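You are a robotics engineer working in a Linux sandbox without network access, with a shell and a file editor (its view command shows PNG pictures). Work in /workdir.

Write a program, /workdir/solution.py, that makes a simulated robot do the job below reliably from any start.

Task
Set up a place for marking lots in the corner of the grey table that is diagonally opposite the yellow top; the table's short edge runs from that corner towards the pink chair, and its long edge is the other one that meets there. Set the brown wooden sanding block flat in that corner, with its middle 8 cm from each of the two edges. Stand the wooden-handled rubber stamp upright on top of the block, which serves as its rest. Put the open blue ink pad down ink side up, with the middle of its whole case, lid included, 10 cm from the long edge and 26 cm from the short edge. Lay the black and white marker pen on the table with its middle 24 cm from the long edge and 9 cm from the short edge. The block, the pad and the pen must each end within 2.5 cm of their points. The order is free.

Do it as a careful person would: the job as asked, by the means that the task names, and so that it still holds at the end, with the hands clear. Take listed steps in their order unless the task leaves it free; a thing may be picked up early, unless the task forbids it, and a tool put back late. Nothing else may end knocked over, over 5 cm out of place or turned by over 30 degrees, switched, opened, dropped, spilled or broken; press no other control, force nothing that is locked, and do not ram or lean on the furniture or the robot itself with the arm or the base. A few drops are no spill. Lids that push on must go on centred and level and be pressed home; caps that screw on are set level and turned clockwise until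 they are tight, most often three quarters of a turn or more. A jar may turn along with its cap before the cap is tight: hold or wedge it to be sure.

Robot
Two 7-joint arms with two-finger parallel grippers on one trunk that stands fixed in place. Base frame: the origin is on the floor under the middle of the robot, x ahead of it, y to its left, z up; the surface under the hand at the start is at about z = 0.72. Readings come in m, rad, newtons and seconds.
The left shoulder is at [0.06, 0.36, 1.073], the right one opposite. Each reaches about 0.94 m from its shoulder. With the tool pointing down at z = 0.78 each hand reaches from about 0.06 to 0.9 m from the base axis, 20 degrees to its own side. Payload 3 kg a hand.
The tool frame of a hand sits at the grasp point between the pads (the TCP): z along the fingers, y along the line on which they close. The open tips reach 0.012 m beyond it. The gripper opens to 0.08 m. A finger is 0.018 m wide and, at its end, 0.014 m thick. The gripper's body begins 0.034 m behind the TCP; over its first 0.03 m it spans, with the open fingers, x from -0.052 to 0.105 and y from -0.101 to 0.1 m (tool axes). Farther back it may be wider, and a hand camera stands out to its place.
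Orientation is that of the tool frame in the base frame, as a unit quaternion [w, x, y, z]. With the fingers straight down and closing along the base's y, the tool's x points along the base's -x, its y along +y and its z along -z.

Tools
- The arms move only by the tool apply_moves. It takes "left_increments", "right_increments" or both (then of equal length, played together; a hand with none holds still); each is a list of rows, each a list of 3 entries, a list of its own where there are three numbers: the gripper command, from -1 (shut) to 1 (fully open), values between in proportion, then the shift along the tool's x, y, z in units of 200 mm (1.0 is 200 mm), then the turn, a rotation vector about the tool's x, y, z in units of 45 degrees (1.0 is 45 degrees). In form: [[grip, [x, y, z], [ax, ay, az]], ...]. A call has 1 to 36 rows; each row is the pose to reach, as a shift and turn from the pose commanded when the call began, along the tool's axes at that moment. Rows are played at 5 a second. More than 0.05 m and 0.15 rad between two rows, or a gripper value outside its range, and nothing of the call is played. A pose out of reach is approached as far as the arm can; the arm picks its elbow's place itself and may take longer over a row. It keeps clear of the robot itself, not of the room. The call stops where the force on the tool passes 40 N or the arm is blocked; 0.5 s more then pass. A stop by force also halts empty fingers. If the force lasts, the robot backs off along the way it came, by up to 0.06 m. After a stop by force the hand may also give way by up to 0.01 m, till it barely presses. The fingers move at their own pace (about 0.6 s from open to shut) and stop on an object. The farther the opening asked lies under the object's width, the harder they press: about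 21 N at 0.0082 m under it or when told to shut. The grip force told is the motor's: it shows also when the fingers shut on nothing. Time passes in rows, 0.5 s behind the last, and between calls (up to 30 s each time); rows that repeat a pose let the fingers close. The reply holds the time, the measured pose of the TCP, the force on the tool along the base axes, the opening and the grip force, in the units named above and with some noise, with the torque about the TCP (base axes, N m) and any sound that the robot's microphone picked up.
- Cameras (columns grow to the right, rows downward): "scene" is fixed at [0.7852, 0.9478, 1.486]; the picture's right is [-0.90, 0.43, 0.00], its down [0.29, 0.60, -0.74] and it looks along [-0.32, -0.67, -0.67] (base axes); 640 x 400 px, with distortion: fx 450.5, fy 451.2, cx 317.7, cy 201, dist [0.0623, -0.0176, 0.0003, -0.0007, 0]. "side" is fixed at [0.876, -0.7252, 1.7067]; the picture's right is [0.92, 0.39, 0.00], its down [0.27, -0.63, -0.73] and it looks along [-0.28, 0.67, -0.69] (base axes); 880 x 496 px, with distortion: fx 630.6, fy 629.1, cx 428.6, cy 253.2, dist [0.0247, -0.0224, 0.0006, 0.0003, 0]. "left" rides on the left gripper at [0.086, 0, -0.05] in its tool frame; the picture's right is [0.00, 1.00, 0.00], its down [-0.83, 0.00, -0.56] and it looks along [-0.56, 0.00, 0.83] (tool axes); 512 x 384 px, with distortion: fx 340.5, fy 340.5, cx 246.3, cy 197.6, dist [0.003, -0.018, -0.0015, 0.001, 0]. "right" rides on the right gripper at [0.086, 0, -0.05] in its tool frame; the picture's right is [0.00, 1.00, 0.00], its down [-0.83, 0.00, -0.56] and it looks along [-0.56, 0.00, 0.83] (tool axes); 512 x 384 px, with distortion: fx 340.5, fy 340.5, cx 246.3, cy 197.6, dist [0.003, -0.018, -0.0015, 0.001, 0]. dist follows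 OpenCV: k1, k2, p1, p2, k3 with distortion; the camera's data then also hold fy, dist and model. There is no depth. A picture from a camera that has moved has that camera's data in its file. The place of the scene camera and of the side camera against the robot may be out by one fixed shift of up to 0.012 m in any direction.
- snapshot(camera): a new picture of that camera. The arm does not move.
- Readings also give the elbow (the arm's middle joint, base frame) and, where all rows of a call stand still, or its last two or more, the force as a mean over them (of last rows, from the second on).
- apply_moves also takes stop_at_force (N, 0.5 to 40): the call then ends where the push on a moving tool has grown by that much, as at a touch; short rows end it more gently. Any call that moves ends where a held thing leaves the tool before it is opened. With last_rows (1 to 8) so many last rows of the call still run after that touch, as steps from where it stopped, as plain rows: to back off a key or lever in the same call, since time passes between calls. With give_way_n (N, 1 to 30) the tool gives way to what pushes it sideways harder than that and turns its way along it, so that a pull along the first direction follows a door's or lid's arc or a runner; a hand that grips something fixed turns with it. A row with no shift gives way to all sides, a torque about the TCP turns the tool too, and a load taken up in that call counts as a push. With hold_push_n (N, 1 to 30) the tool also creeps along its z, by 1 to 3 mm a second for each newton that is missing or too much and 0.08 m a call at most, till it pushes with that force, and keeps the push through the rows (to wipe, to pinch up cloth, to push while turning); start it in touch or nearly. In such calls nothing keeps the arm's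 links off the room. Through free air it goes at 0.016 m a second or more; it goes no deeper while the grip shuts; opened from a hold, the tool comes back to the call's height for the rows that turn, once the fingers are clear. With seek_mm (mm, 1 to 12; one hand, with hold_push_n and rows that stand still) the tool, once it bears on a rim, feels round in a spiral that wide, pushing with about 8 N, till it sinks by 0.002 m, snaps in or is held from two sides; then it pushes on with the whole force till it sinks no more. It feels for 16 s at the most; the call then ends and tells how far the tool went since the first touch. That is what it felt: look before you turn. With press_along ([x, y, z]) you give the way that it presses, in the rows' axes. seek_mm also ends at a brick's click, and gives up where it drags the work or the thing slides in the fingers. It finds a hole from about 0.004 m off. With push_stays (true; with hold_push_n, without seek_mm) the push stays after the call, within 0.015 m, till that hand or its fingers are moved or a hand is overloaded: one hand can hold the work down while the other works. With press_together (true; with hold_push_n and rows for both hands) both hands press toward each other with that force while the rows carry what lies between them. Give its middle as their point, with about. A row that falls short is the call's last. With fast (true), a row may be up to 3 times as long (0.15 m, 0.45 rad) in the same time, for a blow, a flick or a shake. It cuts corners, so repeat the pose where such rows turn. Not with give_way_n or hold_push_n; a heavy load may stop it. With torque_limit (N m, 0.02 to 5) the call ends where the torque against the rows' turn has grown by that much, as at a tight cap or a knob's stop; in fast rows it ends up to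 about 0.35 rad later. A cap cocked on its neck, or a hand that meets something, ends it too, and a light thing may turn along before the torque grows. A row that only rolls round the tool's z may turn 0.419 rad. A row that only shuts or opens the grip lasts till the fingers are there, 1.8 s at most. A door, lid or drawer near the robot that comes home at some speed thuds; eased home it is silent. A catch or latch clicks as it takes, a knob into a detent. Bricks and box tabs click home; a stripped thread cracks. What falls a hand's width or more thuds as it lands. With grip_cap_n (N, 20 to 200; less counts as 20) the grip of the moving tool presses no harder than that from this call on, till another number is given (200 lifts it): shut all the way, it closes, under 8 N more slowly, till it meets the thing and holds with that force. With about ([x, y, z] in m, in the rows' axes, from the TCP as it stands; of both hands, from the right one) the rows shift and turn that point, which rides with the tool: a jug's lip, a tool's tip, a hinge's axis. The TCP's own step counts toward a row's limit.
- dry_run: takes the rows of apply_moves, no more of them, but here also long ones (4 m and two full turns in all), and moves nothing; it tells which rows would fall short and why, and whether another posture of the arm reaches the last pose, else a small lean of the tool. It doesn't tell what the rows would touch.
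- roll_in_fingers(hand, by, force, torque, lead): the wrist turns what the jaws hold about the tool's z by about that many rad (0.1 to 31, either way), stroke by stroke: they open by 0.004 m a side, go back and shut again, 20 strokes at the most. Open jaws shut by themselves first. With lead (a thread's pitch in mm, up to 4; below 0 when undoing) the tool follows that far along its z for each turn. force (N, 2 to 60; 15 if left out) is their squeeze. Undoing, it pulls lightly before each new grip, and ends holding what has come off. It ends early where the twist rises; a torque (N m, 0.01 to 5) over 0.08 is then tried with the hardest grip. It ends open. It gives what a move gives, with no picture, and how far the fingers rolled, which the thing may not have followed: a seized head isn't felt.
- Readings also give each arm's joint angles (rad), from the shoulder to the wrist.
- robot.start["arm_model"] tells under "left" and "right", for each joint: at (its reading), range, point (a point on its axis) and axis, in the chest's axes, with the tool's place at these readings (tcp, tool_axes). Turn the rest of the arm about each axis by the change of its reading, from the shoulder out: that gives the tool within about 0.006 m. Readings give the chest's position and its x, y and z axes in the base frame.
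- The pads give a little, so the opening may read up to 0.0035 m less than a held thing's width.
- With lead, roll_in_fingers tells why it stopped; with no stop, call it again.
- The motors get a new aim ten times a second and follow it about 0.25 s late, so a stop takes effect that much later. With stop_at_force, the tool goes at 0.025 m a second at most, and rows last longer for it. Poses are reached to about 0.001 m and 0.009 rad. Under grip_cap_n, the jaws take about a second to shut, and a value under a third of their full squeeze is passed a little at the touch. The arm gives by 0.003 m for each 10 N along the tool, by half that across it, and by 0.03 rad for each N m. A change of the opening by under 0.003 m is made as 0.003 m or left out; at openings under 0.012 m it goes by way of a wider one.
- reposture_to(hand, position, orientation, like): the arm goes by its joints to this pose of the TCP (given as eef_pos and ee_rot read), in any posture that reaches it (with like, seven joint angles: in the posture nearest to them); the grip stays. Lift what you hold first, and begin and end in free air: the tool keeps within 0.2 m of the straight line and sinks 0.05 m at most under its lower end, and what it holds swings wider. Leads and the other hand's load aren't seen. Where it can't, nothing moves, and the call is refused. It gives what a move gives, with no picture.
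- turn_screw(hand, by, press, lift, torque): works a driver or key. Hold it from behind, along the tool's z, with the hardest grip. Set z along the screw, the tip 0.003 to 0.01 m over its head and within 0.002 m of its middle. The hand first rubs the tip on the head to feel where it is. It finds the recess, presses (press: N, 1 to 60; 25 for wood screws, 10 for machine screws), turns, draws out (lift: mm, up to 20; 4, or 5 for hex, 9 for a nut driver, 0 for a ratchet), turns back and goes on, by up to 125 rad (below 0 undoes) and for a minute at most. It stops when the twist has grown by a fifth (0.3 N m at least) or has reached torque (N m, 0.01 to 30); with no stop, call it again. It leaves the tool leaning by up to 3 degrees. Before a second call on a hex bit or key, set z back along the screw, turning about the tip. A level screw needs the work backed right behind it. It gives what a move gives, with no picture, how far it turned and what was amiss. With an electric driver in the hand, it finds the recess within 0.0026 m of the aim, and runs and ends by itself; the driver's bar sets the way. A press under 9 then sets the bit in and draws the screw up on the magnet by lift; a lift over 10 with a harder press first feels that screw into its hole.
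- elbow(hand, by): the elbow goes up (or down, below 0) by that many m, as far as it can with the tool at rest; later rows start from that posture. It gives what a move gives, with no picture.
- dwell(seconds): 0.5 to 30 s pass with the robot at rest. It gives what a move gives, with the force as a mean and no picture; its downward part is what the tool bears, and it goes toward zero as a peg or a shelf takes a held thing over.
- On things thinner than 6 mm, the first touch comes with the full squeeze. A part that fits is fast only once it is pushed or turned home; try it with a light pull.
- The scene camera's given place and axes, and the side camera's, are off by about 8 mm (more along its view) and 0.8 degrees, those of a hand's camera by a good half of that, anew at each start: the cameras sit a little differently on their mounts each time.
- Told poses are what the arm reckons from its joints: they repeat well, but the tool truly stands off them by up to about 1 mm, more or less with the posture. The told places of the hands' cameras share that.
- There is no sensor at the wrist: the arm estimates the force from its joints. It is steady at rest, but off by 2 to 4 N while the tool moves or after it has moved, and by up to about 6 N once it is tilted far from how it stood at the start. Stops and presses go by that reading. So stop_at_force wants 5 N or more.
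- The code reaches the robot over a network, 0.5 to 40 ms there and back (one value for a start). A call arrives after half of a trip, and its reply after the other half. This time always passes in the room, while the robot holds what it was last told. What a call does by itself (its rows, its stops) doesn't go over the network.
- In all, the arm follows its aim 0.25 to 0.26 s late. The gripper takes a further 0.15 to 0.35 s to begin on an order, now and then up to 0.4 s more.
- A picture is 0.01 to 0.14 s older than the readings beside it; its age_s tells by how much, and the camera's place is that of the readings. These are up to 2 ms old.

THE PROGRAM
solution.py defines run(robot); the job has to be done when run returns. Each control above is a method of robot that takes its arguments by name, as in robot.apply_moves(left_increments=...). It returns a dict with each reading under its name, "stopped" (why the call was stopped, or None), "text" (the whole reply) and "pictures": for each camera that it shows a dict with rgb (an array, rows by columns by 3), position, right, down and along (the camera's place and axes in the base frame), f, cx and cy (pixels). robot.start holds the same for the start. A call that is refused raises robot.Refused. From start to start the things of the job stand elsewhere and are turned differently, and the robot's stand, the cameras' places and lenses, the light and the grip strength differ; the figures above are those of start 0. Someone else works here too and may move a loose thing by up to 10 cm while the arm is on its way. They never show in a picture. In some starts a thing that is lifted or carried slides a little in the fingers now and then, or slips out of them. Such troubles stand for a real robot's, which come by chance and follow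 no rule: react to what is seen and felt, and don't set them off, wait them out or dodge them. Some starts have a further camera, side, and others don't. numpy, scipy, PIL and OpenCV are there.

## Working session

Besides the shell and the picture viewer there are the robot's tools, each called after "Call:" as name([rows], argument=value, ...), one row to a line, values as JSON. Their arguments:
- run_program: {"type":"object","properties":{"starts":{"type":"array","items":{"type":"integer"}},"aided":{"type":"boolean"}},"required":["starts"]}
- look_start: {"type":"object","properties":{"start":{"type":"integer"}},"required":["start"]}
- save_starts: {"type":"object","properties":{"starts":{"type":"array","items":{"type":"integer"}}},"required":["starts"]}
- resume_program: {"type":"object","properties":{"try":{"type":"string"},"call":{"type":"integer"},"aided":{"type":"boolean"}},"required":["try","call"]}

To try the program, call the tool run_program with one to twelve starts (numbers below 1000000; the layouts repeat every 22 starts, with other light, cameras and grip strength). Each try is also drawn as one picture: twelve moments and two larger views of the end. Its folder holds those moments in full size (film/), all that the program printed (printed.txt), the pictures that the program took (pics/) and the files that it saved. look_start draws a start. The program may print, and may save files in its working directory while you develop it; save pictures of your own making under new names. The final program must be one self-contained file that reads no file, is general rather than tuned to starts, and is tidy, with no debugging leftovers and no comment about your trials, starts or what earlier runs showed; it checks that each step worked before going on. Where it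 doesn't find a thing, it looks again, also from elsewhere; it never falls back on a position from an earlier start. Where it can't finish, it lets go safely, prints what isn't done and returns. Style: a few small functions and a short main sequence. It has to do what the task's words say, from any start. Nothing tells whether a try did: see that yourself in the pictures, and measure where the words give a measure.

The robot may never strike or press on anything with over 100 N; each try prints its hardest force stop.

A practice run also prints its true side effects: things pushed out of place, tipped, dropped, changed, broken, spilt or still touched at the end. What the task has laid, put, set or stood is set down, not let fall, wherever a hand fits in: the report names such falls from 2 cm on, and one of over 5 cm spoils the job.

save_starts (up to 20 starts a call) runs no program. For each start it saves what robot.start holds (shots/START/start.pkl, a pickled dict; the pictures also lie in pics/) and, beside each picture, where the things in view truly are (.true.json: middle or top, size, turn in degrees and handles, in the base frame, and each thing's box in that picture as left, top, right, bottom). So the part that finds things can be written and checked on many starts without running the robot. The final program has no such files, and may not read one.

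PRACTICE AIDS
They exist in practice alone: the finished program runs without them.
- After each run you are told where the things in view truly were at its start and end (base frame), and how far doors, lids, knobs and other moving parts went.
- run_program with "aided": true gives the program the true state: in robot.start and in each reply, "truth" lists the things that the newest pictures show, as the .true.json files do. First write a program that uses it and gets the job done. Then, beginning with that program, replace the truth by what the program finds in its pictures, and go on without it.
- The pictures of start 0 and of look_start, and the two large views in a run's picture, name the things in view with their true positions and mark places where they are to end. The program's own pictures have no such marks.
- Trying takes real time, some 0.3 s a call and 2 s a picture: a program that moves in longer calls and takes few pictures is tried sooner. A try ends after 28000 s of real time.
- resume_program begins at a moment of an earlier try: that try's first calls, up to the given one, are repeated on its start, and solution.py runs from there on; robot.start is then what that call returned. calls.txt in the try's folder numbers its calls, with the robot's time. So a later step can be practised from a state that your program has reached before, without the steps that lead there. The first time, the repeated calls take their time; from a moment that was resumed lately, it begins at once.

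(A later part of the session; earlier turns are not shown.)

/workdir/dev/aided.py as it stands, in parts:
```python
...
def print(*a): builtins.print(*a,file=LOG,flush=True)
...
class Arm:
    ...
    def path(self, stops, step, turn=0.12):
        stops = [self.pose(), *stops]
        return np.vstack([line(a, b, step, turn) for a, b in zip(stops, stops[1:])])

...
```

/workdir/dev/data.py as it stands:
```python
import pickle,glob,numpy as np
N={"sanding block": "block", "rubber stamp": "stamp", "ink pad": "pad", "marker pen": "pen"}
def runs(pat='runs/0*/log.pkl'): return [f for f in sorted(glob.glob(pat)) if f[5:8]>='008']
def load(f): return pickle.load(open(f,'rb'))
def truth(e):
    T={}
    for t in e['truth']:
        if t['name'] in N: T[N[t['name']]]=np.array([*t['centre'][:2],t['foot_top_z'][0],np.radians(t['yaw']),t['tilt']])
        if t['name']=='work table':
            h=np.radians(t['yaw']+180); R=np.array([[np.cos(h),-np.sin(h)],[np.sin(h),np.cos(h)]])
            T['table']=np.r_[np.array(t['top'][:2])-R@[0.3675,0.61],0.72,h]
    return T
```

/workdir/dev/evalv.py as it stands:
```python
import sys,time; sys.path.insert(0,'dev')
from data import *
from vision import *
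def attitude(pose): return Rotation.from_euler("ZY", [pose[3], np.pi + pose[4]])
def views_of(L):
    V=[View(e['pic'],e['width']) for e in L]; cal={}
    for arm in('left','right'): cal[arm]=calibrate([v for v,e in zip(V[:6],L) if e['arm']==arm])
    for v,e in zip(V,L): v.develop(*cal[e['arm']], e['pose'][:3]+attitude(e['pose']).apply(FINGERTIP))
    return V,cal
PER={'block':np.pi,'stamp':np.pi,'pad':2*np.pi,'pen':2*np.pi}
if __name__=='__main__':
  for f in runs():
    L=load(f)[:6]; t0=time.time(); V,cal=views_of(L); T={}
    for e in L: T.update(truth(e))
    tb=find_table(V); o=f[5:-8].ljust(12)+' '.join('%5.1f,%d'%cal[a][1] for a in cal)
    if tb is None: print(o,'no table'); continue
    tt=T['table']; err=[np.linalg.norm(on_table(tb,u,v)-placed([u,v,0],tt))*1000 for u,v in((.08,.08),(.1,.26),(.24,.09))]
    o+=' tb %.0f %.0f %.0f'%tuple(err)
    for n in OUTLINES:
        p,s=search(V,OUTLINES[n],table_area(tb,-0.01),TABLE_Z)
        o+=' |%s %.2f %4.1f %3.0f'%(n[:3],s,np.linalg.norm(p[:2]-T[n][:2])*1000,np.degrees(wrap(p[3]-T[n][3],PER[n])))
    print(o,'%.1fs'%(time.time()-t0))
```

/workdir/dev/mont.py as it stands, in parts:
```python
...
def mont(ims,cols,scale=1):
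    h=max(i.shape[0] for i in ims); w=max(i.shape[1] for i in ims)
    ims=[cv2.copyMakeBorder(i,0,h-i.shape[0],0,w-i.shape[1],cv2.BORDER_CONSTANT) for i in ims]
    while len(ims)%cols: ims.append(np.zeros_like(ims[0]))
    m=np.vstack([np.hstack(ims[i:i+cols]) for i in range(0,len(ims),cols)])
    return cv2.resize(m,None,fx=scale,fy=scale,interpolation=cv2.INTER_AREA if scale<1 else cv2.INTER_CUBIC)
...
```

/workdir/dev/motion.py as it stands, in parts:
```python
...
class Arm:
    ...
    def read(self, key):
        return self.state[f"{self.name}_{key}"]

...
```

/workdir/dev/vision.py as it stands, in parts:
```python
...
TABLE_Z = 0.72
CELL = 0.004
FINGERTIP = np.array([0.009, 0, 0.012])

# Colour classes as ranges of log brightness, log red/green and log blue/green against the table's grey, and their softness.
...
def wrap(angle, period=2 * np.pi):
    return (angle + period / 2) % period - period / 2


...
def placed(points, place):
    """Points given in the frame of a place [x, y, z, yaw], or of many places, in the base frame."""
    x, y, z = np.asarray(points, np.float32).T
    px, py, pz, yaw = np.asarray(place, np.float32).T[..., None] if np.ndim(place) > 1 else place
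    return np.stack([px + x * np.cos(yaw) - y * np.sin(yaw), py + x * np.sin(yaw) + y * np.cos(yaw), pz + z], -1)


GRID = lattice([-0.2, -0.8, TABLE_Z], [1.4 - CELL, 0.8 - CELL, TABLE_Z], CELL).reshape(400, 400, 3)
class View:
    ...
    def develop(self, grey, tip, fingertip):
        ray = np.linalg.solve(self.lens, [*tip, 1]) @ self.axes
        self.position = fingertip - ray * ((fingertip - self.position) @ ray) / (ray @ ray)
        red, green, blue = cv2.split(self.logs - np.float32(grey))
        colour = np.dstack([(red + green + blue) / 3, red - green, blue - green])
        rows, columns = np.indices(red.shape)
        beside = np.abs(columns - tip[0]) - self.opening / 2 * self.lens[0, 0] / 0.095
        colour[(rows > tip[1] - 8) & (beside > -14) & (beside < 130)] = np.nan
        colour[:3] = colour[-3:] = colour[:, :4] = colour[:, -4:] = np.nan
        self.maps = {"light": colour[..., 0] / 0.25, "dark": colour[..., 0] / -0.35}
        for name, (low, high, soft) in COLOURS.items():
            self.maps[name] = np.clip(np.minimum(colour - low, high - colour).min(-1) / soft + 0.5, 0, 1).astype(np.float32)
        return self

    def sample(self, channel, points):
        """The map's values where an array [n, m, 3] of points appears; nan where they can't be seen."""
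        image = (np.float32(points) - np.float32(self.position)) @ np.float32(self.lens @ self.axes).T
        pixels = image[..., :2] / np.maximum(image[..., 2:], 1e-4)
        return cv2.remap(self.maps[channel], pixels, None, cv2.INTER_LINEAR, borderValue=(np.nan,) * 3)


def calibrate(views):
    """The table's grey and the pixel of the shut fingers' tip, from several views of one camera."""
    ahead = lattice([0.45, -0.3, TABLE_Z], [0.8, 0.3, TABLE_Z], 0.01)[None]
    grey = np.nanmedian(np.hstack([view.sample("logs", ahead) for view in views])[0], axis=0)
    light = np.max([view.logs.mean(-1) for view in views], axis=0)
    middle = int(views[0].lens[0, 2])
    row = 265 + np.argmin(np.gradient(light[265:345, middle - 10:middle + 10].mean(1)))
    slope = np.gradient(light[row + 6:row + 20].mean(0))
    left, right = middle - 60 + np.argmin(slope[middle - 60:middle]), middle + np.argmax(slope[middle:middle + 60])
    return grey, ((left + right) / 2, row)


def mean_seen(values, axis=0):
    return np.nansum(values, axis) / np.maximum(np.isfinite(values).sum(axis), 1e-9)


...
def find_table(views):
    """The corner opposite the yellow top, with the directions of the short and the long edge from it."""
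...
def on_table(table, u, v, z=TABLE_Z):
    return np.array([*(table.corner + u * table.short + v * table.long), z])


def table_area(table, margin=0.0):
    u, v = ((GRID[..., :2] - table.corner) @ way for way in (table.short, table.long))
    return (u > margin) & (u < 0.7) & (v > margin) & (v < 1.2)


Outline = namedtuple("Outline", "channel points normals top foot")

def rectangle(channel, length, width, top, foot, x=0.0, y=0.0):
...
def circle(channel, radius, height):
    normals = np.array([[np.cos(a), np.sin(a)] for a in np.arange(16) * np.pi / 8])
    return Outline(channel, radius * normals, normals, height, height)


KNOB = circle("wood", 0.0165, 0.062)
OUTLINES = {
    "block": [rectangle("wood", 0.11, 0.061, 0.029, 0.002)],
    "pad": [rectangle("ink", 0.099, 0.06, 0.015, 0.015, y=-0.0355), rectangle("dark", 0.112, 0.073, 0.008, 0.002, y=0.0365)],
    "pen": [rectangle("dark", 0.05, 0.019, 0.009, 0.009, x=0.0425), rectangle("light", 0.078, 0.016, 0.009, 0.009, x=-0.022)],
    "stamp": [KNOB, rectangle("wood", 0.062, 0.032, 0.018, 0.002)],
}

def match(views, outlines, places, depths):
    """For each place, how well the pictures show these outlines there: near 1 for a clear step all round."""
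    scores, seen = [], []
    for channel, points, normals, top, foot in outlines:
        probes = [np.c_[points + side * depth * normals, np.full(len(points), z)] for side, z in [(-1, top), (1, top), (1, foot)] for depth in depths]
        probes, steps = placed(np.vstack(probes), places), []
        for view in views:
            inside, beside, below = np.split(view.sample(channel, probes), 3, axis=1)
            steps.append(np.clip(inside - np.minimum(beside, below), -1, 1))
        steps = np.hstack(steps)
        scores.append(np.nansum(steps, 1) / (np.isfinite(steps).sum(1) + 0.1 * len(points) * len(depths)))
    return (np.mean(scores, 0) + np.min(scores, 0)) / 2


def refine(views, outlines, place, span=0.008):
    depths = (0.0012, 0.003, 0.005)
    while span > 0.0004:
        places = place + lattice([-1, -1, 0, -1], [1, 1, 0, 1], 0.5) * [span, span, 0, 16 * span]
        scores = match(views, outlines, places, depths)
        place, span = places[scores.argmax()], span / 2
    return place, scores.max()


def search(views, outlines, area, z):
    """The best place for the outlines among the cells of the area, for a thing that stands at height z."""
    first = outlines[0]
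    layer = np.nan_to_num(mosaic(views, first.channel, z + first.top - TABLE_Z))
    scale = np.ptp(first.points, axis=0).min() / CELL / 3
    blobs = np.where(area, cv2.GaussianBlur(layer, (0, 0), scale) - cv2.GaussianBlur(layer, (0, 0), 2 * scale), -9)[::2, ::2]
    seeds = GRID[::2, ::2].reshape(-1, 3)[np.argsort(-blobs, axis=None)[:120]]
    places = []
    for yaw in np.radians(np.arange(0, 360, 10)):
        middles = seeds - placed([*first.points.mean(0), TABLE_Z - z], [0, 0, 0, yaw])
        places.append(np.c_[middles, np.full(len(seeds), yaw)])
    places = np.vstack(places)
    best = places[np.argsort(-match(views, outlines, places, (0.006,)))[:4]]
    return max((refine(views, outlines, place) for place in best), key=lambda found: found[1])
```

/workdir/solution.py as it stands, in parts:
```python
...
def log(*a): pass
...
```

```bash
cd /workdir && python3 - <<'EOF'
s=open('dev/vision.py').read()
a=s.index("    light = np.max([view.logs"); b=s.index("def mean_seen")
s=s[:a]+'''    light = np.max([view.logs.mean(-1) for view in views], axis=0)[245:, 160:340]
    pads = np.pad(-np.ones((24, 58), np.float32), [(8, 0), (10, 10)], constant_values=1)
    fit = cv2.matchTemplate(light, pads - pads.mean(), cv2.TM_CCORR)
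    row, column = np.add(np.unravel_index(fit.argmax(), fit.shape), (8, 39))
    slope = np.gradient(light[row + 6:row + 20].mean(0))
    left, right = np.argmin(slope[column - 39:column]) - 39, np.argmax(slope[column:column + 39])
    return grey, (160 + column + (left + right) / 2, 245 + row)


'''+s[b:]
open('dev/vision.py','w').write(s)
EOF
cat > dev/evalc.py <<'EOF'
from evalv import *
import collections
R=collections.defaultdict(list); rng=np.random.default_rng(0)
for f in runs():
    L=[e for i,e in enumerate(load(f)) if i<6 or e['tag'].split()[0] in('above','hover','near','down','after')]; V,cal=views_of(L)
    print(' '.join('%5.1f,%d'%cal[a][1] for a in cal),end=' | ')
    for v,e in zip(V[6:],L[6:]):
        k,n=e['tag'].split(); T=truth(e)
        if n not in T or T[n][4]>3 or T[n][2]>0.725 or np.linalg.norm(T[n][:2]-e['pose'][:2])>0.06: continue
        if n=='block' and 'stamp' in T and T['stamp'][2]>0.73: continue
        g=T[n][:4]+np.r_[rng.uniform(-.008,.008,2),0,rng.uniform(-.1,.1)]
        p,s=refine([v],OUTLINES[n],g)
        d=placed([*(p[:2]-T[n][:2]),0],[0,0,0,-e['pose'][3]])*1000
        a=rng.uniform(0,7); _,s2=refine([v],OUTLINES[n],T[n][:4]+[.04*np.cos(a),.04*np.sin(a),0,0])
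        R[n,k].append((d[0],d[1],np.degrees(wrap(p[3]-T[n][3])),s,s2))
print()
for (n,k),r in sorted(R.items()):
    r=np.array(r); print(f"{n:6s}{k:6s}n={len(r):2d}",' '.join('%s %4.1f±%3.1f [%4.1f]'%(nm,r[:,i].mean(),r[:,i].std(),np.abs(r[:,i]).max()) for i,nm in enumerate(('x','y','yaw'))),'score',np.percentile(r[:,3],[0,10,50]).round(2),'off',np.percentile(r[:,4],[50,100]).round(2))
EOF
python3 dev/evalc.py
```

```text
220.0,316 258.0,315 | 246.5,319 256.5,293 | 243.0,360 237.5,352 | 245.0,318 271.5,330 | 259.5,314 237.0,360 | 222.0,354 234.0,345 | 243.0,360 237.5,352 | 263.5,293 243.0,360 | 259.5,314 237.5,302 | 260.5,296 254.0,310 | 240.5,311 221.5,314 | 239.5,314 236.5,309 | 251.0,331 238.5,306 | 257.5,301 244.5,357 | 257.5,308 241.5,305 | 257.5,321 242.5,327 | 253.0,301 232.5,308 | 214.0,309 234.5,316 | 
block above n=25 x -4.5±4.9 [17.4] y -0.5±1.3 [ 2.3] yaw -0.1±0.4 [ 0.9] score [0.61 0.73 0.89] off [0.17 0.49]
block after n=19 x -4.7±2.7 [12.0] y -0.0±1.9 [ 5.0] yaw  0.2±0.6 [ 1.3] score [0.43 0.45 0.82] off [0.17 0.57]
block down  n=20 x -10.8±4.7 [18.6] y -2.6±7.9 [16.8] yaw -4.2±7.3 [19.1] score [0.   0.48 0.7 ] off [0.18 0.66]
block hover n=23 x -5.3±4.0 [15.0] y -0.4±1.7 [ 5.1] yaw -0.0±0.7 [ 1.7] score [0.42 0.45 0.81] off [0.21 0.58]
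block near  n=21 x -4.4±5.1 [12.4] y -0.2±3.1 [ 8.5] yaw  0.0±0.8 [ 1.7] score [0.33 0.56 0.71] off [0.21 0.57]
pad   above n=21 x -4.0±3.8 [14.3] y  3.0±1.8 [ 7.5] yaw  0.5±1.4 [ 5.3] score [0.43 0.56 0.71] off [0.2  0.47]
pad   after n=20 x -5.3±2.6 [13.6] y  2.1±2.1 [ 7.2] yaw  0.6±2.3 [ 9.6] score [0.28 0.41 0.72] off [0.19 0.42]
pad   down  n=20 x -4.9±3.0 [14.4] y  3.3±3.1 [12.1] yaw -0.2±4.7 [16.4] score [0.17 0.3  0.65] off [0.17 0.51]
pad   hover n=21 x -5.6±3.8 [18.3] y  2.5±1.6 [ 6.7] yaw -0.4±1.4 [ 5.9] score [0.36 0.41 0.75] off [0.2  0.46]
pad   near  n=20 x -5.4±2.8 [11.5] y  2.7±2.8 [10.8] yaw  0.1±1.5 [ 4.1] score [0.25 0.41 0.68] off [0.2  0.52]
pen   above n=19 x -4.4±7.2 [17.0] y -1.6±1.9 [ 6.8] yaw  0.3±0.7 [ 1.6] score [0.71 0.85 0.89] off [0.13 0.49]
pen   after n=19 x -3.8±7.9 [19.8] y -1.9±1.4 [ 6.9] yaw  0.6±0.9 [ 2.1] score [0.54 0.77 0.85] off [0.2  0.64]
pen   down  n=19 x  1.0±8.8 [19.5] y -1.5±3.2 [10.2] yaw  2.8±2.9 [10.8] score [0.27 0.36 0.68] off [0.17 0.43]
pen   hover n=19 x -3.5±7.0 [18.2] y -1.1±1.6 [ 6.9] yaw  0.2±1.0 [ 2.2] score [0.49 0.74 0.86] off [0.19 0.41]
pen   near  n=19 x -3.5±7.9 [20.6] y -1.3±1.4 [ 6.5] yaw  0.1±0.6 [ 1.2] score [0.7  0.78 0.84] off [0.3  0.57]
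stamp above n=20 x -7.0±6.7 [17.7] y -0.7±2.5 [10.5] yaw -1.6±2.8 [ 7.7] score [0.18 0.45 0.56] off [0.03 0.28]
stamp after n= 2 x -8.3±4.1 [12.4] y  0.9±0.0 [ 0.9] yaw  5.6±5.7 [11.3] score [0.28 0.31 0.4 ] off [0.16 0.19]
stamp down  n=20 x -3.8±10.0 [23.1] y -0.9±3.9 [13.4] yaw -0.6±6.4 [13.3] score [0.07 0.09 0.4 ] off [0.09 0.33]
stamp hover n=20 x -6.2±7.0 [19.4] y  0.2±0.9 [ 2.2] yaw  3.2±4.5 [ 9.4] score [0.26 0.3  0.59] off [0.04 0.26]
stamp near  n=20 x -7.2±8.6 [21.2] y  0.4±1.6 [ 4.5] yaw  0.1±6.6 [11.2] score [0.14 0.44 0.55] off [0.04 0.21]
```

```bash
cd /workdir && python3 - <<'EOF'
import sys,cv2; sys.path.insert(0,'dev')
from evalv import *; from mont import mont
ims=[]
for f in ['008_start19','008_start5','008_start7','008_start9','010_start2','010_start8']:
    L=load(f'runs/{f}/log.pkl')[:6]
    for a in (0,3):
        m=np.max([e['pic']['rgb'] for e in L[a:a+3]],0)[245:,150:350,::-1].copy(); ims.append(m)
cv2.imwrite('tmp/a.png',mont(ims,4,2))
EOF
```

```text
(no output)
```

View /workdir/tmp/a.png

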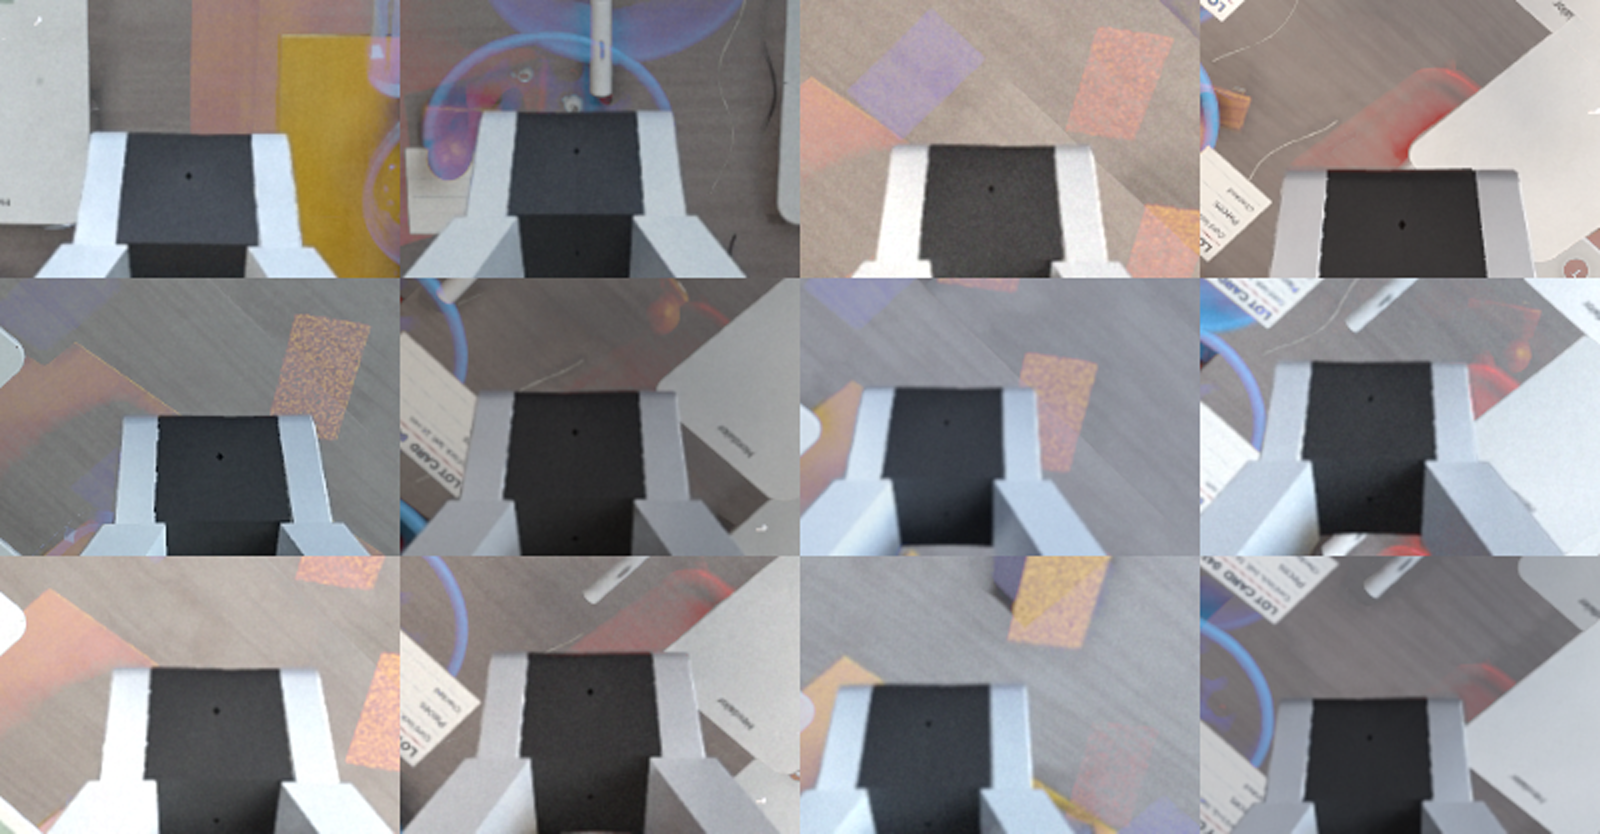

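```bash
cd /workdir && python3 - <<'EOF'
s=open('dev/vision.py').read()
a=s.index("    light = np.max([view.logs"); b=s.index("def mean_seen")
s=s[:a]+'''    light = np.max([view.logs.mean(-1) for view in views], axis=0)
    column = 200 + np.argmin(cv2.blur(light, (55, 15))[348, 200:295])
    row = 265 + steepest(light[265:350, column - 15:column + 15].mean(1))
    across = light[round(row) + 4:round(row) + 20].mean(0)
    left, right = column - 50 + steepest(across[column - 50:column]), column + 50 - steepest(across[column + 50:column:-1])
    return grey, np.array([(left + right) / 2, row, PADS_WIDTH * views[0].lens[0, 0] / (right - left)])


def steepest(profile):
    """Where a profile falls most steeply, to a fraction of a pixel."""
    fall = -np.gradient(profile)
    weights = np.maximum(fall - fall.max() / 2, 0) * (np.abs(np.arange(len(fall)) - fall.argmax()) < 4)
    return np.average(np.arange(len(fall)), weights=weights)


'''+s[b:]
s=s.replace('''        ray = np.linalg.solve(self.lens, [*tip, 1]) @ self.axes
        self.position = fingertip - ray * ((fingertip - self.position) @ ray) / (ray @ ray)
''','''        self.position = fingertip - tip[2] * np.linalg.solve(self.lens, [*tip[:2], 1]) @ self.axes
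''').replace("self.lens[0, 0] / 0.095","self.lens[0, 0] / tip[2]").replace("FINGERTIP = np.array([0.009, 0, 0.012])","FINGERTIP = np.array([0.009, 0, 0.012])\nPADS_WIDTH = 0.0172")
open('dev/vision.py','w').write(s)
EOF
sed -i "s/'%5.1f,%d'%cal\[a\]\[1\]/'%5.1f,%5.1f,%.3f'%tuple(cal[a][1])/" dev/evalv.py dev/evalc.py; python3 dev/evalc.py
```

```text
219.8,316.4,0.087 257.7,315.1,0.092 | 246.7,318.5,0.096 256.6,292.7,0.099 | 243.8,311.7,0.093 237.8,300.9,0.096 | 245.2,318.0,0.092 250.5,330.1,0.078 | 259.1,313.9,0.096 237.6,301.9,0.093 | 222.9,300.0,0.107 235.0,287.1,0.097 | 243.8,311.7,0.093 237.8,300.9,0.096 | 263.4,292.8,0.103 243.1,299.4,0.095 | 259.1,313.9,0.096 237.6,302.0,0.093 | 260.0,295.4,0.103 254.0,310.1,0.100 | 240.5,310.8,0.100 221.3,314.3,0.093 | 239.3,314.2,0.093 236.1,309.5,0.087 | 250.8,331.3,0.095 238.6,306.3,0.096 | 257.4,301.2,0.089 244.7,293.4,0.093 | 257.0,308.3,0.090 241.7,305.2,0.103 | 257.8,320.9,0.087 242.5,326.4,0.100 | 253.1,301.2,0.094 232.7,308.1,0.090 | 214.2,309.5,0.098 234.4,316.4,0.102 | 
block above n=25 x -3.3±1.2 [ 5.4] y -0.5±1.3 [ 2.4] yaw -0.1±0.3 [ 0.8] score [0.77 0.83 0.9 ] off [0.08 0.48]
block after n=19 x -3.6±1.2 [ 6.7] y -0.3±0.7 [ 1.3] yaw -0.1±0.5 [ 1.7] score [0.81 0.81 0.88] off [0.21 0.61]
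block down  n=20 x -9.7±3.4 [17.5] y -5.1±6.0 [19.2] yaw -6.3±6.4 [19.1] score [0.   0.46 0.7 ] off [0.21 0.48]
block hover n=23 x -4.3±1.3 [ 6.3] y -0.2±0.8 [ 2.6] yaw -0.1±0.5 [ 1.3] score [0.78 0.81 0.87] off [0.21 0.59]
block near  n=21 x -5.1±1.7 [ 8.5] y -0.2±0.7 [ 1.4] yaw  0.1±0.8 [ 2.9] score [0.66 0.74 0.78] off [0.19 0.55]
pad   above n=21 x -3.5±1.1 [ 6.2] y  2.9±1.5 [ 6.2] yaw -0.0±0.3 [ 0.7] score [0.65 0.7  0.73] off [0.21 0.46]
pad   after n=20 x -4.8±1.0 [ 6.2] y  1.6±1.3 [ 3.9] yaw -0.1±0.4 [ 1.0] score [0.59 0.69 0.77] off [0.22 0.43]
pad   down  n=20 x -4.0±2.7 [ 7.6] y  2.4±1.9 [ 4.0] yaw  0.6±1.4 [ 3.4] score [0.18 0.63 0.67] off [0.24 0.5 ]
pad   hover n=21 x -4.8±0.9 [ 6.6] y  2.1±1.0 [ 4.5] yaw -0.1±0.5 [ 0.9] score [0.59 0.63 0.78] off [0.21 0.46]
pad   near  n=20 x -5.2±1.1 [ 7.3] y  1.1±0.8 [ 3.0] yaw -0.4±0.6 [ 1.5] score [0.25 0.64 0.7 ] off [0.17 0.5 ]
pen   above n=19 x -1.4±1.4 [ 5.1] y -1.2±1.3 [ 3.9] yaw  0.2±0.7 [ 1.4] score [0.81 0.88 0.89] off [0.14 0.33]
pen   after n=19 x  1.0±1.3 [ 3.9] y -1.4±0.8 [ 3.0] yaw  0.7±1.0 [ 2.1] score [0.83 0.84 0.85] off [0.17 0.37]
pen   down  n=19 x  5.3±3.8 [ 8.3] y -1.5±1.2 [ 5.7] yaw  0.8±1.6 [ 3.6] score [0.48 0.65 0.74] off [0.13 0.39]
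pen   hover n=19 x  0.6±1.4 [ 3.7] y -0.9±0.9 [ 3.1] yaw  0.3±1.0 [ 1.9] score [0.82 0.84 0.86] off [0.06 0.39]
pen   near  n=19 x  3.5±1.9 [ 6.5] y -1.5±0.7 [ 2.8] yaw  0.6±0.7 [ 1.7] score [0.79 0.83 0.85] off [0.18 0.53]
stamp above n=20 x -2.7±1.1 [ 5.5] y -0.4±0.9 [ 2.0] yaw  0.9±3.1 [12.4] score [0.51 0.53 0.56] off [0.02 0.22]
stamp after n= 2 x -1.9±0.4 [ 2.3] y  0.5±1.2 [ 1.7] yaw  0.4±1.8 [ 2.2] score [0.52 0.53 0.55] off [0.19 0.19]
stamp down  n=20 x -7.3±2.4 [10.8] y  0.0±1.1 [ 1.9] yaw  2.2±5.3 [14.4] score [0.22 0.45 0.5 ] off [0.09 0.29]
stamp hover n=20 x -1.1±0.9 [ 2.5] y  0.2±0.6 [ 1.0] yaw  1.5±5.9 [ 9.8] score [0.6  0.61 0.63] off [0.04 0.26]
stamp near  n=20 x -0.7±1.5 [ 5.2] y  0.2±0.8 [ 1.5] yaw  2.3±5.3 [16.0] score [0.5  0.56 0.6 ] off [0.04 0.2 ]
```

```bash
cd /workdir && cat > dev/tune.py <<'EOF'
from evalv import *
import vision
D=[]
for f in runs():
    L=[e for i,e in enumerate(load(f)) if i<6 or e['tag'].split()[0] in('above','hover','near','down')]; V,cal=views_of(L)
    for v,e in zip(V[6:],L[6:]):
        k,n=e['tag'].split(); T=truth(e)
        if n not in T or T[n][4]>3 or T[n][2]>0.725 or np.linalg.norm(T[n][:2]-e['pose'][:2])>0.06: continue
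        v.maps={o.channel:v.maps[o.channel] for o in OUTLINES[n]}; v.logs=None
        D.append((n,k,v,T[n][:4],e['pose'][:3],attitude(e['pose']).as_matrix(),cal[e['arm']][1]))
P=dict(fx=9,fw=17.2, bl=110,bw=61,bt=29,bf=2, il=99,iw=60,it=15,iy=-35.5, ll=112,lw=73,lt=8,lf=2,ly=36.5, cl=50,cw=19,ct=9,cx=42.5, wl=78,ww=16,wt=9,wx=-22, kr=16.5,kz=62, sl=62,sw=32,st=18,sf=2)
G={'f':None,'b':'block','i':'pad','l':'pad','c':'pen','w':'pen','k':'stamp','s':'stamp'}
def outl(P):
    p={k:v/1000 for k,v in P.items()}; g=lambda *k:[p[x] for x in k]
    return {'block':[rectangle('wood',*g('bl','bw','bt','bf'))],'pad':[rectangle('ink',*g('il','iw','it','it'),y=p['iy']),rectangle('dark',*g('ll','lw','lt','lf'),y=p['ly'])],
    'pen':[rectangle('dark',*g('cl','cw','ct','ct'),x=p['cx']),rectangle('light',*g('wl','ww','wt','wt'),x=p['wx'])],'stamp':[circle('wood',p['kr'],p['kz']),rectangle('wood',*g('sl','sw','st','sf'))]}
def ev(P,only):
    O=outl(P); s=[]
    for n,k,v,pl,pos,R,tip in D:
        if only and n!=only: continue
        v.position=pos+R@[P['fx']/1000,0,.012]-tip[2]*P['fw']/17.2*np.linalg.solve(v.lens,[*tip[:2],1])@v.axes
        s.append(np.mean([match([v],[o],pl[None],(0.0012,0.003,0.005))[0] for o in O[n]]))
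    return np.mean(s)
for step in (2,2,1,1,1,.5,.5):
    for k in P:
        only=G[k[0]]; st=step*(0.3 if k=='fw' else 1); best=ev(P,only)
        for sg in(1,-1):
            Q=dict(P); Q[k]+=sg*st; s=ev(Q,only)
            if s>best: P=Q; break
print({k:round(v,1) for k,v in P.items()},[round(ev(P,n),3) for n in OUTLINES])
EOF
time python3 dev/tune.py
```

```text
{'fx': 7, 'fw': 17.2, 'bl': 108.5, 'bw': 59.5, 'bt': 28, 'bf': -1.5, 'il': 100.5, 'iw': 62, 'it': 11, 'iy': -36.0, 'll': 112, 'lw': 74.5, 'lt': 6, 'lf': -6.0, 'ly': 34.5, 'cl': 53.5, 'cw': 19, 'ct': 13.5, 'cx': 44.5, 'wl': 77, 'ww': 15.5, 'wt': 13.5, 'wx': -21.5, 'kr': 16.5, 'kz': 60.5, 'sl': 61.5, 'sw': 29.5, 'st': 14, 'sf': -6.0} [np.float64(0.757), np.float64(0.725), np.float64(0.814), np.float64(0.583)]
real	0m47.533s
user	0m45.765s
sys	0m2.560s
```

```bash
cd /workdir && python3 - <<'EOF'
s=open('dev/vision.py').read()
a=s.index("KNOB = circle"); b=s.index("def match")
s=s[:a]+'''KNOB = circle("wood", 0.0165, 0.061)
OUTLINES = {
    "block": [rectangle("wood", 0.109, 0.06, 0.028, 0)],
    "pad": [rectangle("ink", 0.1, 0.062, 0.011, 0.011, y=-0.036), rectangle("dark", 0.112, 0.074, 0.006, 0, y=0.035)],
    "pen": [rectangle("dark", 0.053, 0.019, 0.013, 0.013, x=0.044), rectangle("light", 0.077, 0.016, 0.013, 0.013, x=-0.0215)],
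    "stamp": [KNOB, rectangle("wood", 0.062, 0.03, 0.014, 0)],
}


'''+s[b:]
s=s.replace("np.array([0.009, 0, 0.012])","np.array([0.007, 0, 0.012])")
open('dev/vision.py','w').write(s)
EOF
python3 dev/evalc.py | tail -20; python3 dev/evalv.py | cut -c1-12,48-; python3 - <<'EOF'
import sys; sys.path.insert(0,'dev')
from evalv import *; from mont import mont
L=load('runs/010_start2/log.pkl'); V,cal=views_of(L); ims=[]
for v,e in zip(V,L):
    w=e['tag'].split()
    if w[0] in('hover','down') :
        im=e['pic']['rgb'][:,:,::-1].copy(); im[np.isnan(v.maps['wood'])]//=2
        for o in OUTLINES[w[1]]:
            X=placed(np.c_[o.points,np.full(len(o.points),o.top)],truth(e)[w[1]][:4]); I=(X-v.position)@(v.lens@v.axes).T
            for u in I[:,:2]/I[:,2:]: cv2.circle(im,tuple(int(a) for a in u),2,(0,255,0),-1)
        ims.append(im)
cv2.imwrite('tmp/a.png',mont(ims,4,0.8))
EOF
```

```text
block above n=25 x -0.3±1.4 [ 2.8] y -0.4±1.3 [ 2.3] yaw -0.1±0.4 [ 0.9] score [0.75 0.81 0.87] off [0.08 0.45]
block after n=19 x  0.4±1.0 [ 2.9] y -0.4±0.7 [ 1.3] yaw  0.3±0.4 [ 1.0] score [0.89 0.89 0.91] off [0.21 0.61]
block down  n=20 x -8.5±3.4 [14.2] y -2.9±5.6 [19.9] yaw -3.3±5.2 [19.1] score [0.   0.65 0.73] off [0.23 0.52]
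block hover n=23 x -0.8±2.9 [12.0] y -0.1±0.7 [ 1.5] yaw  0.1±0.4 [ 1.0] score [0.73 0.87 0.91] off [0.21 0.58]
block near  n=21 x -1.7±3.0 [ 8.3] y -0.0±0.6 [ 1.3] yaw  0.0±0.5 [ 1.2] score [0.73 0.83 0.89] off [0.19 0.69]
pad   above n=21 x -0.4±1.3 [ 3.2] y  1.2±1.4 [ 4.4] yaw -0.3±0.4 [ 1.1] score [0.7  0.75 0.8 ] off [0.26 0.52]
pad   after n=20 x -0.6±1.1 [ 3.0] y  0.4±0.8 [ 2.2] yaw -0.3±0.4 [ 1.3] score [0.66 0.75 0.86] off [0.22 0.5 ]
pad   down  n=20 x -0.8±1.5 [ 5.8] y -0.3±2.2 [ 9.0] yaw -0.5±1.3 [ 4.5] score [0.16 0.66 0.73] off [0.25 0.56]
pad   hover n=21 x -0.3±0.9 [ 3.1] y  0.5±1.2 [ 3.8] yaw -0.5±0.9 [ 3.0] score [0.66 0.68 0.85] off [0.2  0.52]
pad   near  n=20 x -0.8±0.8 [ 2.1] y  0.2±1.1 [ 2.9] yaw -1.0±1.1 [ 5.1] score [0.22 0.74 0.78] off [0.2  0.51]
pen   above n=19 x -0.2±1.8 [ 3.7] y -1.0±1.3 [ 3.9] yaw  0.5±1.0 [ 1.9] score [0.82 0.87 0.89] off [0.13 0.33]
pen   after n=19 x  0.5±0.9 [ 2.0] y -2.0±0.8 [ 3.3] yaw  0.0±0.5 [ 1.3] score [0.85 0.87 0.88] off [0.17 0.37]
pen   down  n=19 x  0.6±0.9 [ 1.9] y -0.4±0.7 [ 1.9] yaw  1.1±1.1 [ 3.7] score [0.52 0.7  0.77] off [0.13 0.38]
pen   hover n=19 x  0.9±0.9 [ 2.1] y -1.1±1.4 [ 3.1] yaw -0.1±0.5 [ 1.0] score [0.84 0.88 0.89] off [0.1  0.41]
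pen   near  n=19 x  0.1±0.5 [ 1.1] y -1.3±0.8 [ 2.5] yaw  0.0±0.7 [ 1.6] score [0.85 0.87 0.89] off [0.19 0.53]
stamp above n=20 x -0.3±1.1 [ 2.9] y -0.4±0.9 [ 2.2] yaw -0.3±2.7 [ 8.9] score [0.52 0.54 0.57] off [0.03 0.22]
stamp after n= 2 x  0.2±0.0 [ 0.2] y  0.2±0.9 [ 1.1] yaw -0.9±3.1 [ 4.0] score [0.57 0.57 0.58] off [0.17 0.18]
stamp down  n=20 x -3.0±3.0 [11.1] y  0.2±1.1 [ 3.6] yaw  2.3±4.6 [17.5] score [0.21 0.44 0.51] off [0.07 0.3 ]
stamp hover n=20 x  1.9±1.2 [ 4.3] y  0.1±0.5 [ 0.9] yaw  1.8±4.8 [ 9.2] score [0.61 0.63 0.65] off [0.03 0.19]
stamp near  n=20 x  3.1±1.4 [ 5.7] y  0.3±0.6 [ 1.5] yaw  0.8±4.3 [ 9.5] score [0.52 0.6  0.62] off [0.05 0.17]
008_start0   tb 2 2 2 |blo 0.90  2.0   0 |pad 0.57  2.8   1 |pen 0.88  2.9  -0 |sta 0.60  1.0  -1 1.5s
008_start18  tb 7 6 6 |blo 0.83  0.7  -0 |pad 0.59  2.7   1 |pen 0.72  6.5  -1 |sta 0.58  5.4   3 1.6s
008_start19  tb 3 2 2 |blo 0.87  2.9  -1 |pad 0.55  4.7   2 |pen 0.91  3.6  -0 |sta 0.51  2.9  -2 1.5s
008_start5   tb 1 1 1 |blo 0.87  6.2   0 |pad 0.48  1.0   2 |pen 0.76  4.9   0 |sta 0.56  4.5   5 1.5s
008_start7   tb 4 4 4 |blo 0.91  3.3   0 |pad 0.53  1.5  -1 |pen 0.91  0.2   0 |sta 0.56  1.8   2 1.5s
008_start9   tb 1 1 1 |blo 0.82  1.3   0 |pad 0.56  0.2   1 |pen 0.76  8.4  -1 |sta 0.54  1.5  -7 1.4s
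009_start19  tb 2 2 2 |blo 0.88  3.4  -1 |pad 0.55  4.3   2 |pen 0.91  3.2   0 |sta 0.52  2.9  -2 1.4s
009_start20  tb 2 2 3 |blo 0.86  3.2   0 |pad 0.69  1.5   2 |pen 0.79  2.1   1 |sta 0.55  2.0   2 1.5s
009_start7   tb 5 5 5 |blo 0.92  3.5   0 |pad 0.54  1.1  -1 |pen 0.92  1.1   1 |sta 0.59  1.7   2 1.5s
010_start1   tb 3 3 4 |blo 0.89  5.5  -0 |pad 0.60  2.3   1 |pen 0.91  4.4   1 |sta 0.52  2.2  10 1.4s
010_start10  tb 3 3 3 |blo 0.87  5.5  -0 |pad 0.65  4.4   1 |pen 0.88  6.1   0 |sta 0.52  4.5   1 1.6s
010_start11  tb 2 2 2 |blo 0.77  4.5  -2 |pad 0.63  4.2   2 |pen 0.85  2.8   0 |sta 0.61  3.8  -0 1.5s
010_start12  tb 5 5 5 |blo 0.87  3.8   0 |pad 0.67  2.3   0 |pen 0.92  1.3  -1 |sta 0.56  2.3   1 1.5s
010_start2   tb 1 1 1 |blo 0.88  4.6  -1 |pad 0.54  3.9   2 |pen 0.79  5.8   0 |sta 0.60  3.8   2 1.6s
010_start3   tb 2 2 2 |blo 0.91  2.9   0 |pad 0.53  5.0   2 |pen 0.81  7.8  -0 |sta 0.51  3.8   5 1.5s
010_start4   tb 4 4 4 |blo 0.87  1.7  -0 |pad 0.65  1.6   2 |pen 0.87  2.2   1 |sta 0.52  1.1  -1 1.6s
010_start6   tb 4 4 5 |blo 0.87  0.6   0 |pad 0.70  1.3   1 |pen 0.90  0.5  -0 |sta 0.60  1.8   4 1.6s
010_start8   tb 1 0 1 |blo 0.87  5.6   0 |pad 0.71  4.5   1 |pen 0.86  4.6   0 |sta 0.62  2.4  -1 1.8s
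```

View /workdir/tmp/a.png

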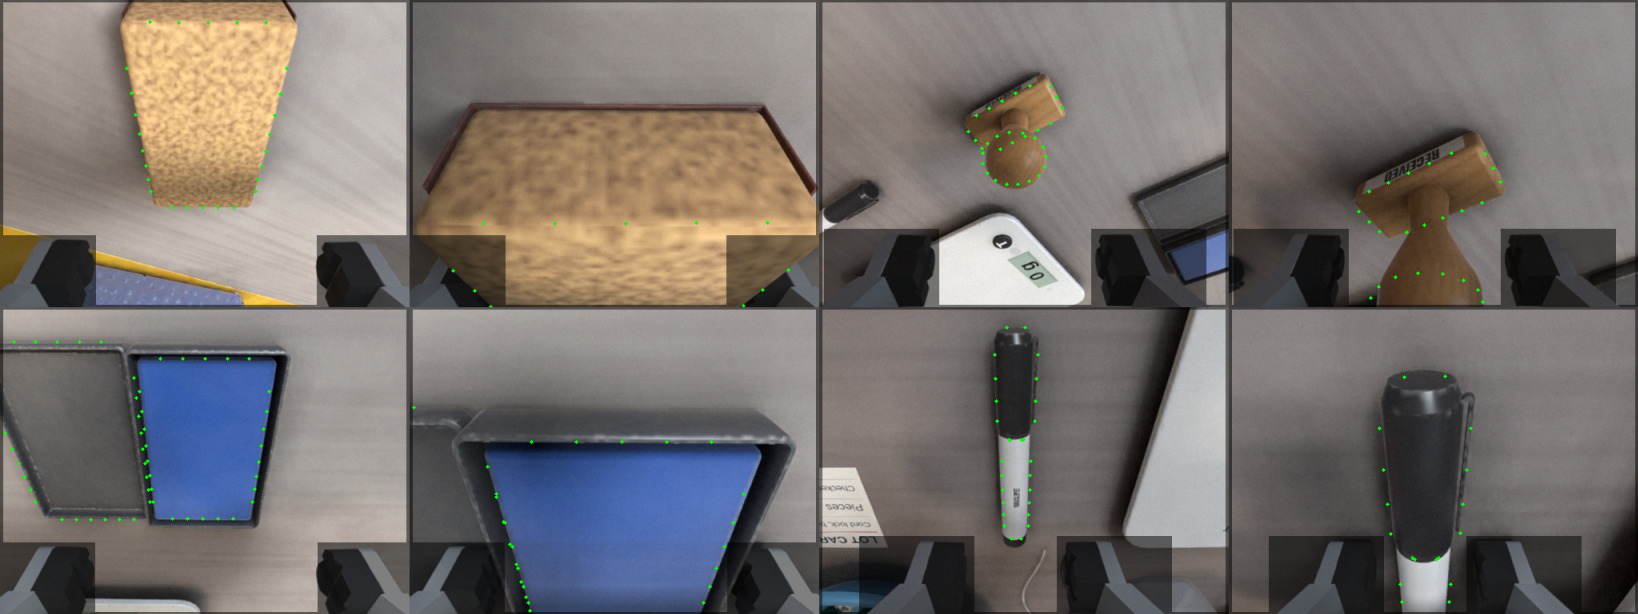

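```bash
cd /workdir && python3 - <<'EOF'
s=open('dev/vision.py').read()
a=s.index("Outline = namedtuple"); b=s.index("def refine")
s=s[:a]+'''Outline = namedtuple("Outline", "channel points normals heights")


def rectangle(channel, length, width, heights, x=0.0, y=0.0):
    points, normals, half = [], [], np.array([length, width]) / 2
    for normal in np.array([[1, 0], [-1, 0], [0, 1], [0, -1]]):
        side = half * normal[::-1]
        for t in np.linspace(-0.7, 0.7, int(np.abs(side).sum() / 0.007) + 1):
            points.append([x, y] + half * normal + side * t)
            normals.append(normal)
    return Outline(channel, np.array(points), np.array(normals), heights)


ROUND = np.array([[np.cos(a), np.sin(a)] for a in np.arange(20) * np.pi / 10])
KNOB = Outline("wood", 0.016 * ROUND, ROUND, (0.067, 0.055))
OUTLINES = {
    "block": [rectangle("wood", 0.109, 0.06, (0.028, 0.002))],
    "pad": [rectangle("ink", 0.1, 0.062, (0.011,), y=-0.036), rectangle("dark", 0.112, 0.074, (0.005,), y=0.035)],
    "pen": [rectangle("dark", 0.053, 0.019, (0.012,), x=0.044), rectangle("light", 0.077, 0.016, (0.012,), x=-0.0215)],
    "stamp": [KNOB, rectangle("wood", 0.062, 0.031, (0.016, 0.003))],
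}


def match(views, outlines, places, depths, parts=False):
    """For each place, how well the pictures show these outlines there: near 1 for a clear step all round."""
    scores = []
    for channel, points, normals, heights in outlines:
        rings = itertools.product([-1, 1], heights, depths)
        probes = placed(np.vstack([np.c_[points + side * depth * normals, [z] * len(points)] for side, z, depth in rings]), places)
        inside, outside = np.array([view.sample(channel, probes) for view in views]).reshape(len(views), len(places), 2, len(heights), -1).transpose(2, 3, 1, 0, 4)
        steps = np.clip(np.fmax.reduce(inside - outside), -1, 1).reshape(len(places), -1)
        scores.append((np.nansum(steps, 1) + 0.3 * len(depths)) / (np.isfinite(steps).sum(1) + len(depths)))
    if parts: return np.array(scores)[:, 0]
    return (np.mean(scores, 0) + np.min(scores, 0)) / 2


'''+s[b:]
s=s.replace("z + first.top - TABLE_Z","z + first.heights[0] - TABLE_Z")
open('dev/vision.py','w').write(s)
EOF
cat > dev/evalf.py <<'EOF'
from evalv import *
import collections
R=collections.defaultdict(list)
for f in runs():
    L0=load(f)
    for ph,L in (('first',L0[:6]),('last',L0[-6:])):
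        V,cal=views_of(L); T={}
        for e in L: T.update(truth(e))
        tb=find_table(V)
        if tb is None: print(f,ph,'no table'); continue
        err=max(np.linalg.norm(on_table(tb,u,v)-placed([u,v,0],T['table']))*1000 for u,v in((.08,.08),(.1,.26),(.24,.09))); R['table',ph].append((0,err,0,0,0,0))
        for n in OUTLINES:
            if n not in T or T[n][4]>3: continue
            area=table_area(tb,-0.01)
            if n=='stamp' and T[n][2]>0.74:
                p,s=search(V,[KNOB],np.linalg.norm(GRID[...,:2]-T['block'][:2],axis=-1)<0.06,0.75)
                p2,s2=search(V,OUTLINES[n],area,TABLE_Z); R['onblock',ph].append((s,np.linalg.norm(p[:2]-T[n][:2])*1000,0,s2,0,0)); continue
            p,s=search(V,OUTLINES[n],area,TABLE_Z); parts=match(V,OUTLINES[n],p[None],(0.0012,0.003,0.005),True)
            p2,s2=search(V,OUTLINES[n],area&(np.linalg.norm(GRID[...,:2]-T[n][:2],axis=-1)>(0.05 if n=='stamp' else 0.1)),TABLE_Z)
            R[n,ph].append((s,np.linalg.norm(p[:2]-T[n][:2])*1000,abs(np.degrees(wrap(p[3]-T[n][3],PER[n]))),s2,parts[0],parts[-1]))
            if n=='pad': R['padflip',ph].append((0,0,0,refine(V,OUTLINES[n],np.r_[placed([0,-.072,0],p),p[3]+np.pi],0.004)[1],0,0))
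            if n=='block' and ph=='first': R['bareblock',ph].append((0,0,0,search(V,[KNOB],np.linalg.norm(GRID[...,:2]-T['block'][:2],axis=-1)<0.06,0.75)[1],0,0))
for k,r in sorted(R.items()):
    r=np.array(r); print('%-9s %-5s'%k,len(r),'score',np.percentile(r[:,0],[0,50]).round(2),'err',np.percentile(r[:,1],[50,100]).round(1),'yaw',r[:,2].max().round(),'false',np.percentile(r[:,3],[50,100]).round(2),'parts',r[:,4:].min(0).round(2))
EOF
python3 dev/evalc.py | tail -20; python3 dev/evalf.py
```

```text
block above n=25 x -0.2±1.4 [ 2.8] y -0.4±1.3 [ 2.3] yaw -0.1±0.4 [ 0.8] score [0.88 0.91 0.93] off [0.28 0.69]
block after n=19 x  0.2±1.0 [ 1.8] y -0.3±0.7 [ 1.3] yaw  0.2±0.4 [ 0.9] score [0.8  0.9  0.97] off [0.24 0.65]
block down  n=20 x -1.1±3.2 [10.6] y -0.7±13.9 [20.2] yaw -0.2±4.6 [11.0] score [0.22 0.23 0.37] off [0.18 0.41]
block hover n=23 x -0.6±2.7 [11.3] y -0.2±0.7 [ 1.2] yaw  0.1±0.4 [ 1.0] score [0.74 0.86 0.96] off [0.37 0.66]
block near  n=21 x -0.7±2.3 [ 7.7] y -0.0±0.6 [ 1.4] yaw  0.0±0.5 [ 1.3] score [0.7  0.79 0.79] off [0.31 0.69]
pad   above n=21 x -0.3±1.3 [ 3.0] y  1.3±1.5 [ 4.5] yaw -0.2±0.5 [ 1.1] score [0.73 0.78 0.86] off [0.28 0.57]
pad   after n=20 x -0.4±1.0 [ 3.0] y  0.4±0.9 [ 2.2] yaw -0.2±0.4 [ 1.0] score [0.66 0.75 0.91] off [0.23 0.53]
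pad   down  n=20 x -0.7±3.5 [15.3] y -0.5±1.6 [ 6.6] yaw -0.2±0.7 [ 1.7] score [0.19 0.77 0.87] off [0.28 0.64]
pad   hover n=21 x -0.1±0.9 [ 2.9] y  0.4±1.2 [ 3.4] yaw -0.3±0.6 [ 1.8] score [0.67 0.73 0.91] off [0.18 0.55]
pad   near  n=20 x -0.1±2.1 [ 8.6] y  0.1±0.9 [ 2.2] yaw -0.4±0.7 [ 2.0] score [0.26 0.8  0.87] off [0.17 0.59]
pen   above n=19 x -0.5±1.8 [ 3.3] y -1.1±1.4 [ 4.2] yaw  0.2±0.9 [ 1.8] score [0.86 0.91 0.93] off [0.16 0.35]
pen   after n=19 x  0.7±1.0 [ 2.2] y -1.9±0.6 [ 3.1] yaw  0.4±0.5 [ 1.5] score [0.9  0.9  0.91] off [0.2  0.54]
pen   down  n=19 x  1.4±1.1 [ 3.5] y -1.2±0.6 [ 2.1] yaw  0.3±1.1 [ 2.2] score [0.79 0.84 0.89] off [0.31 0.46]
pen   hover n=19 x  0.8±1.1 [ 2.5] y -1.8±0.9 [ 3.1] yaw  0.1±0.5 [ 0.9] score [0.9  0.9  0.92] off [0.11 0.43]
pen   near  n=19 x  1.0±0.9 [ 2.5] y -1.4±0.7 [ 2.7] yaw  0.3±0.6 [ 1.2] score [0.88 0.9  0.92] off [0.29 0.52]
stamp above n=20 x  2.1±2.1 [ 4.9] y -0.2±0.8 [ 1.8] yaw -0.4±3.0 [ 8.1] score [0.61 0.62 0.66] off [0.06 0.26]
stamp after n= 2 x  0.3±2.5 [ 2.8] y -0.3±0.7 [ 1.1] yaw  0.8±3.2 [ 4.0] score [0.62 0.62 0.64] off [0.26 0.3 ]
stamp down  n=20 x -1.1±1.9 [ 4.4] y  0.5±0.6 [ 1.5] yaw -0.2±2.5 [ 4.9] score [0.56 0.62 0.67] off [0.24 0.34]
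stamp hover n=20 x -2.0±0.9 [ 4.1] y  0.1±0.6 [ 1.1] yaw  0.2±1.6 [ 4.4] score [0.69 0.7  0.71] off [0.07 0.34]
stamp near  n=20 x -1.7±0.9 [ 3.8] y  0.3±0.6 [ 1.5] yaw  0.1±2.8 [ 6.3] score [0.68 0.71 0.74] off [0.12 0.28]
bareblock first 18 score [0. 0.] err [0. 0.] yaw 0.0 false [0.44 0.47] parts [0. 0.]
block     first 18 score [0.59 0.81] err [3.  4.8] yaw 1.0 false [0.29 0.36] parts [0.59 0.59]
block     last  18 score [0.62 0.71] err [ 3.2 24.9] yaw 6.0 false [0.27 0.33] parts [0.62 0.62]
onblock   last  15 score [0.33 0.4 ] err [36.3 59.6] yaw 0.0 false [0.28 0.43] parts [0. 0.]
pad       first 18 score [0.44 0.53] err [2.5 5.3] yaw 2.0 false [0.11 0.23] parts [0.44 0.4 ]
pad       last  18 score [0.44 0.58] err [2.9 5.7] yaw 2.0 false [0.11 0.25] parts [0.48 0.37]
padflip   first 18 score [0. 0.] err [0. 0.] yaw 0.0 false [0.35 0.48] parts [0. 0.]
padflip   last  18 score [0. 0.] err [0. 0.] yaw 0.0 false [0.32 0.39] parts [0. 0.]
pen       first 18 score [0.73 0.89] err [3.5 8.3] yaw 1.0 false [0.47 0.76] parts [0.67 0.9 ]
pen       last  18 score [0.7  0.91] err [2.6 7. ] yaw 2.0 false [0.47 0.65] parts [0.64 0.89]
stamp     first 18 score [0.53 0.57] err [2.6 5.1] yaw 6.0 false [0.34 0.4 ] parts [0.47 0.54]
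stamp     last  2 score [0.61 0.61] err [3.2 4.5] yaw 7.0 false [0.26 0.33] parts [0.59 0.64]
table     first 18 score [0. 0.] err [2.6 6.9] yaw 0.0 false [0. 0.] parts [0. 0.]
table     last  18 score [0. 0.] err [2.6 6.1] yaw 0.0 false [0. 0.] parts [0. 0.]
```

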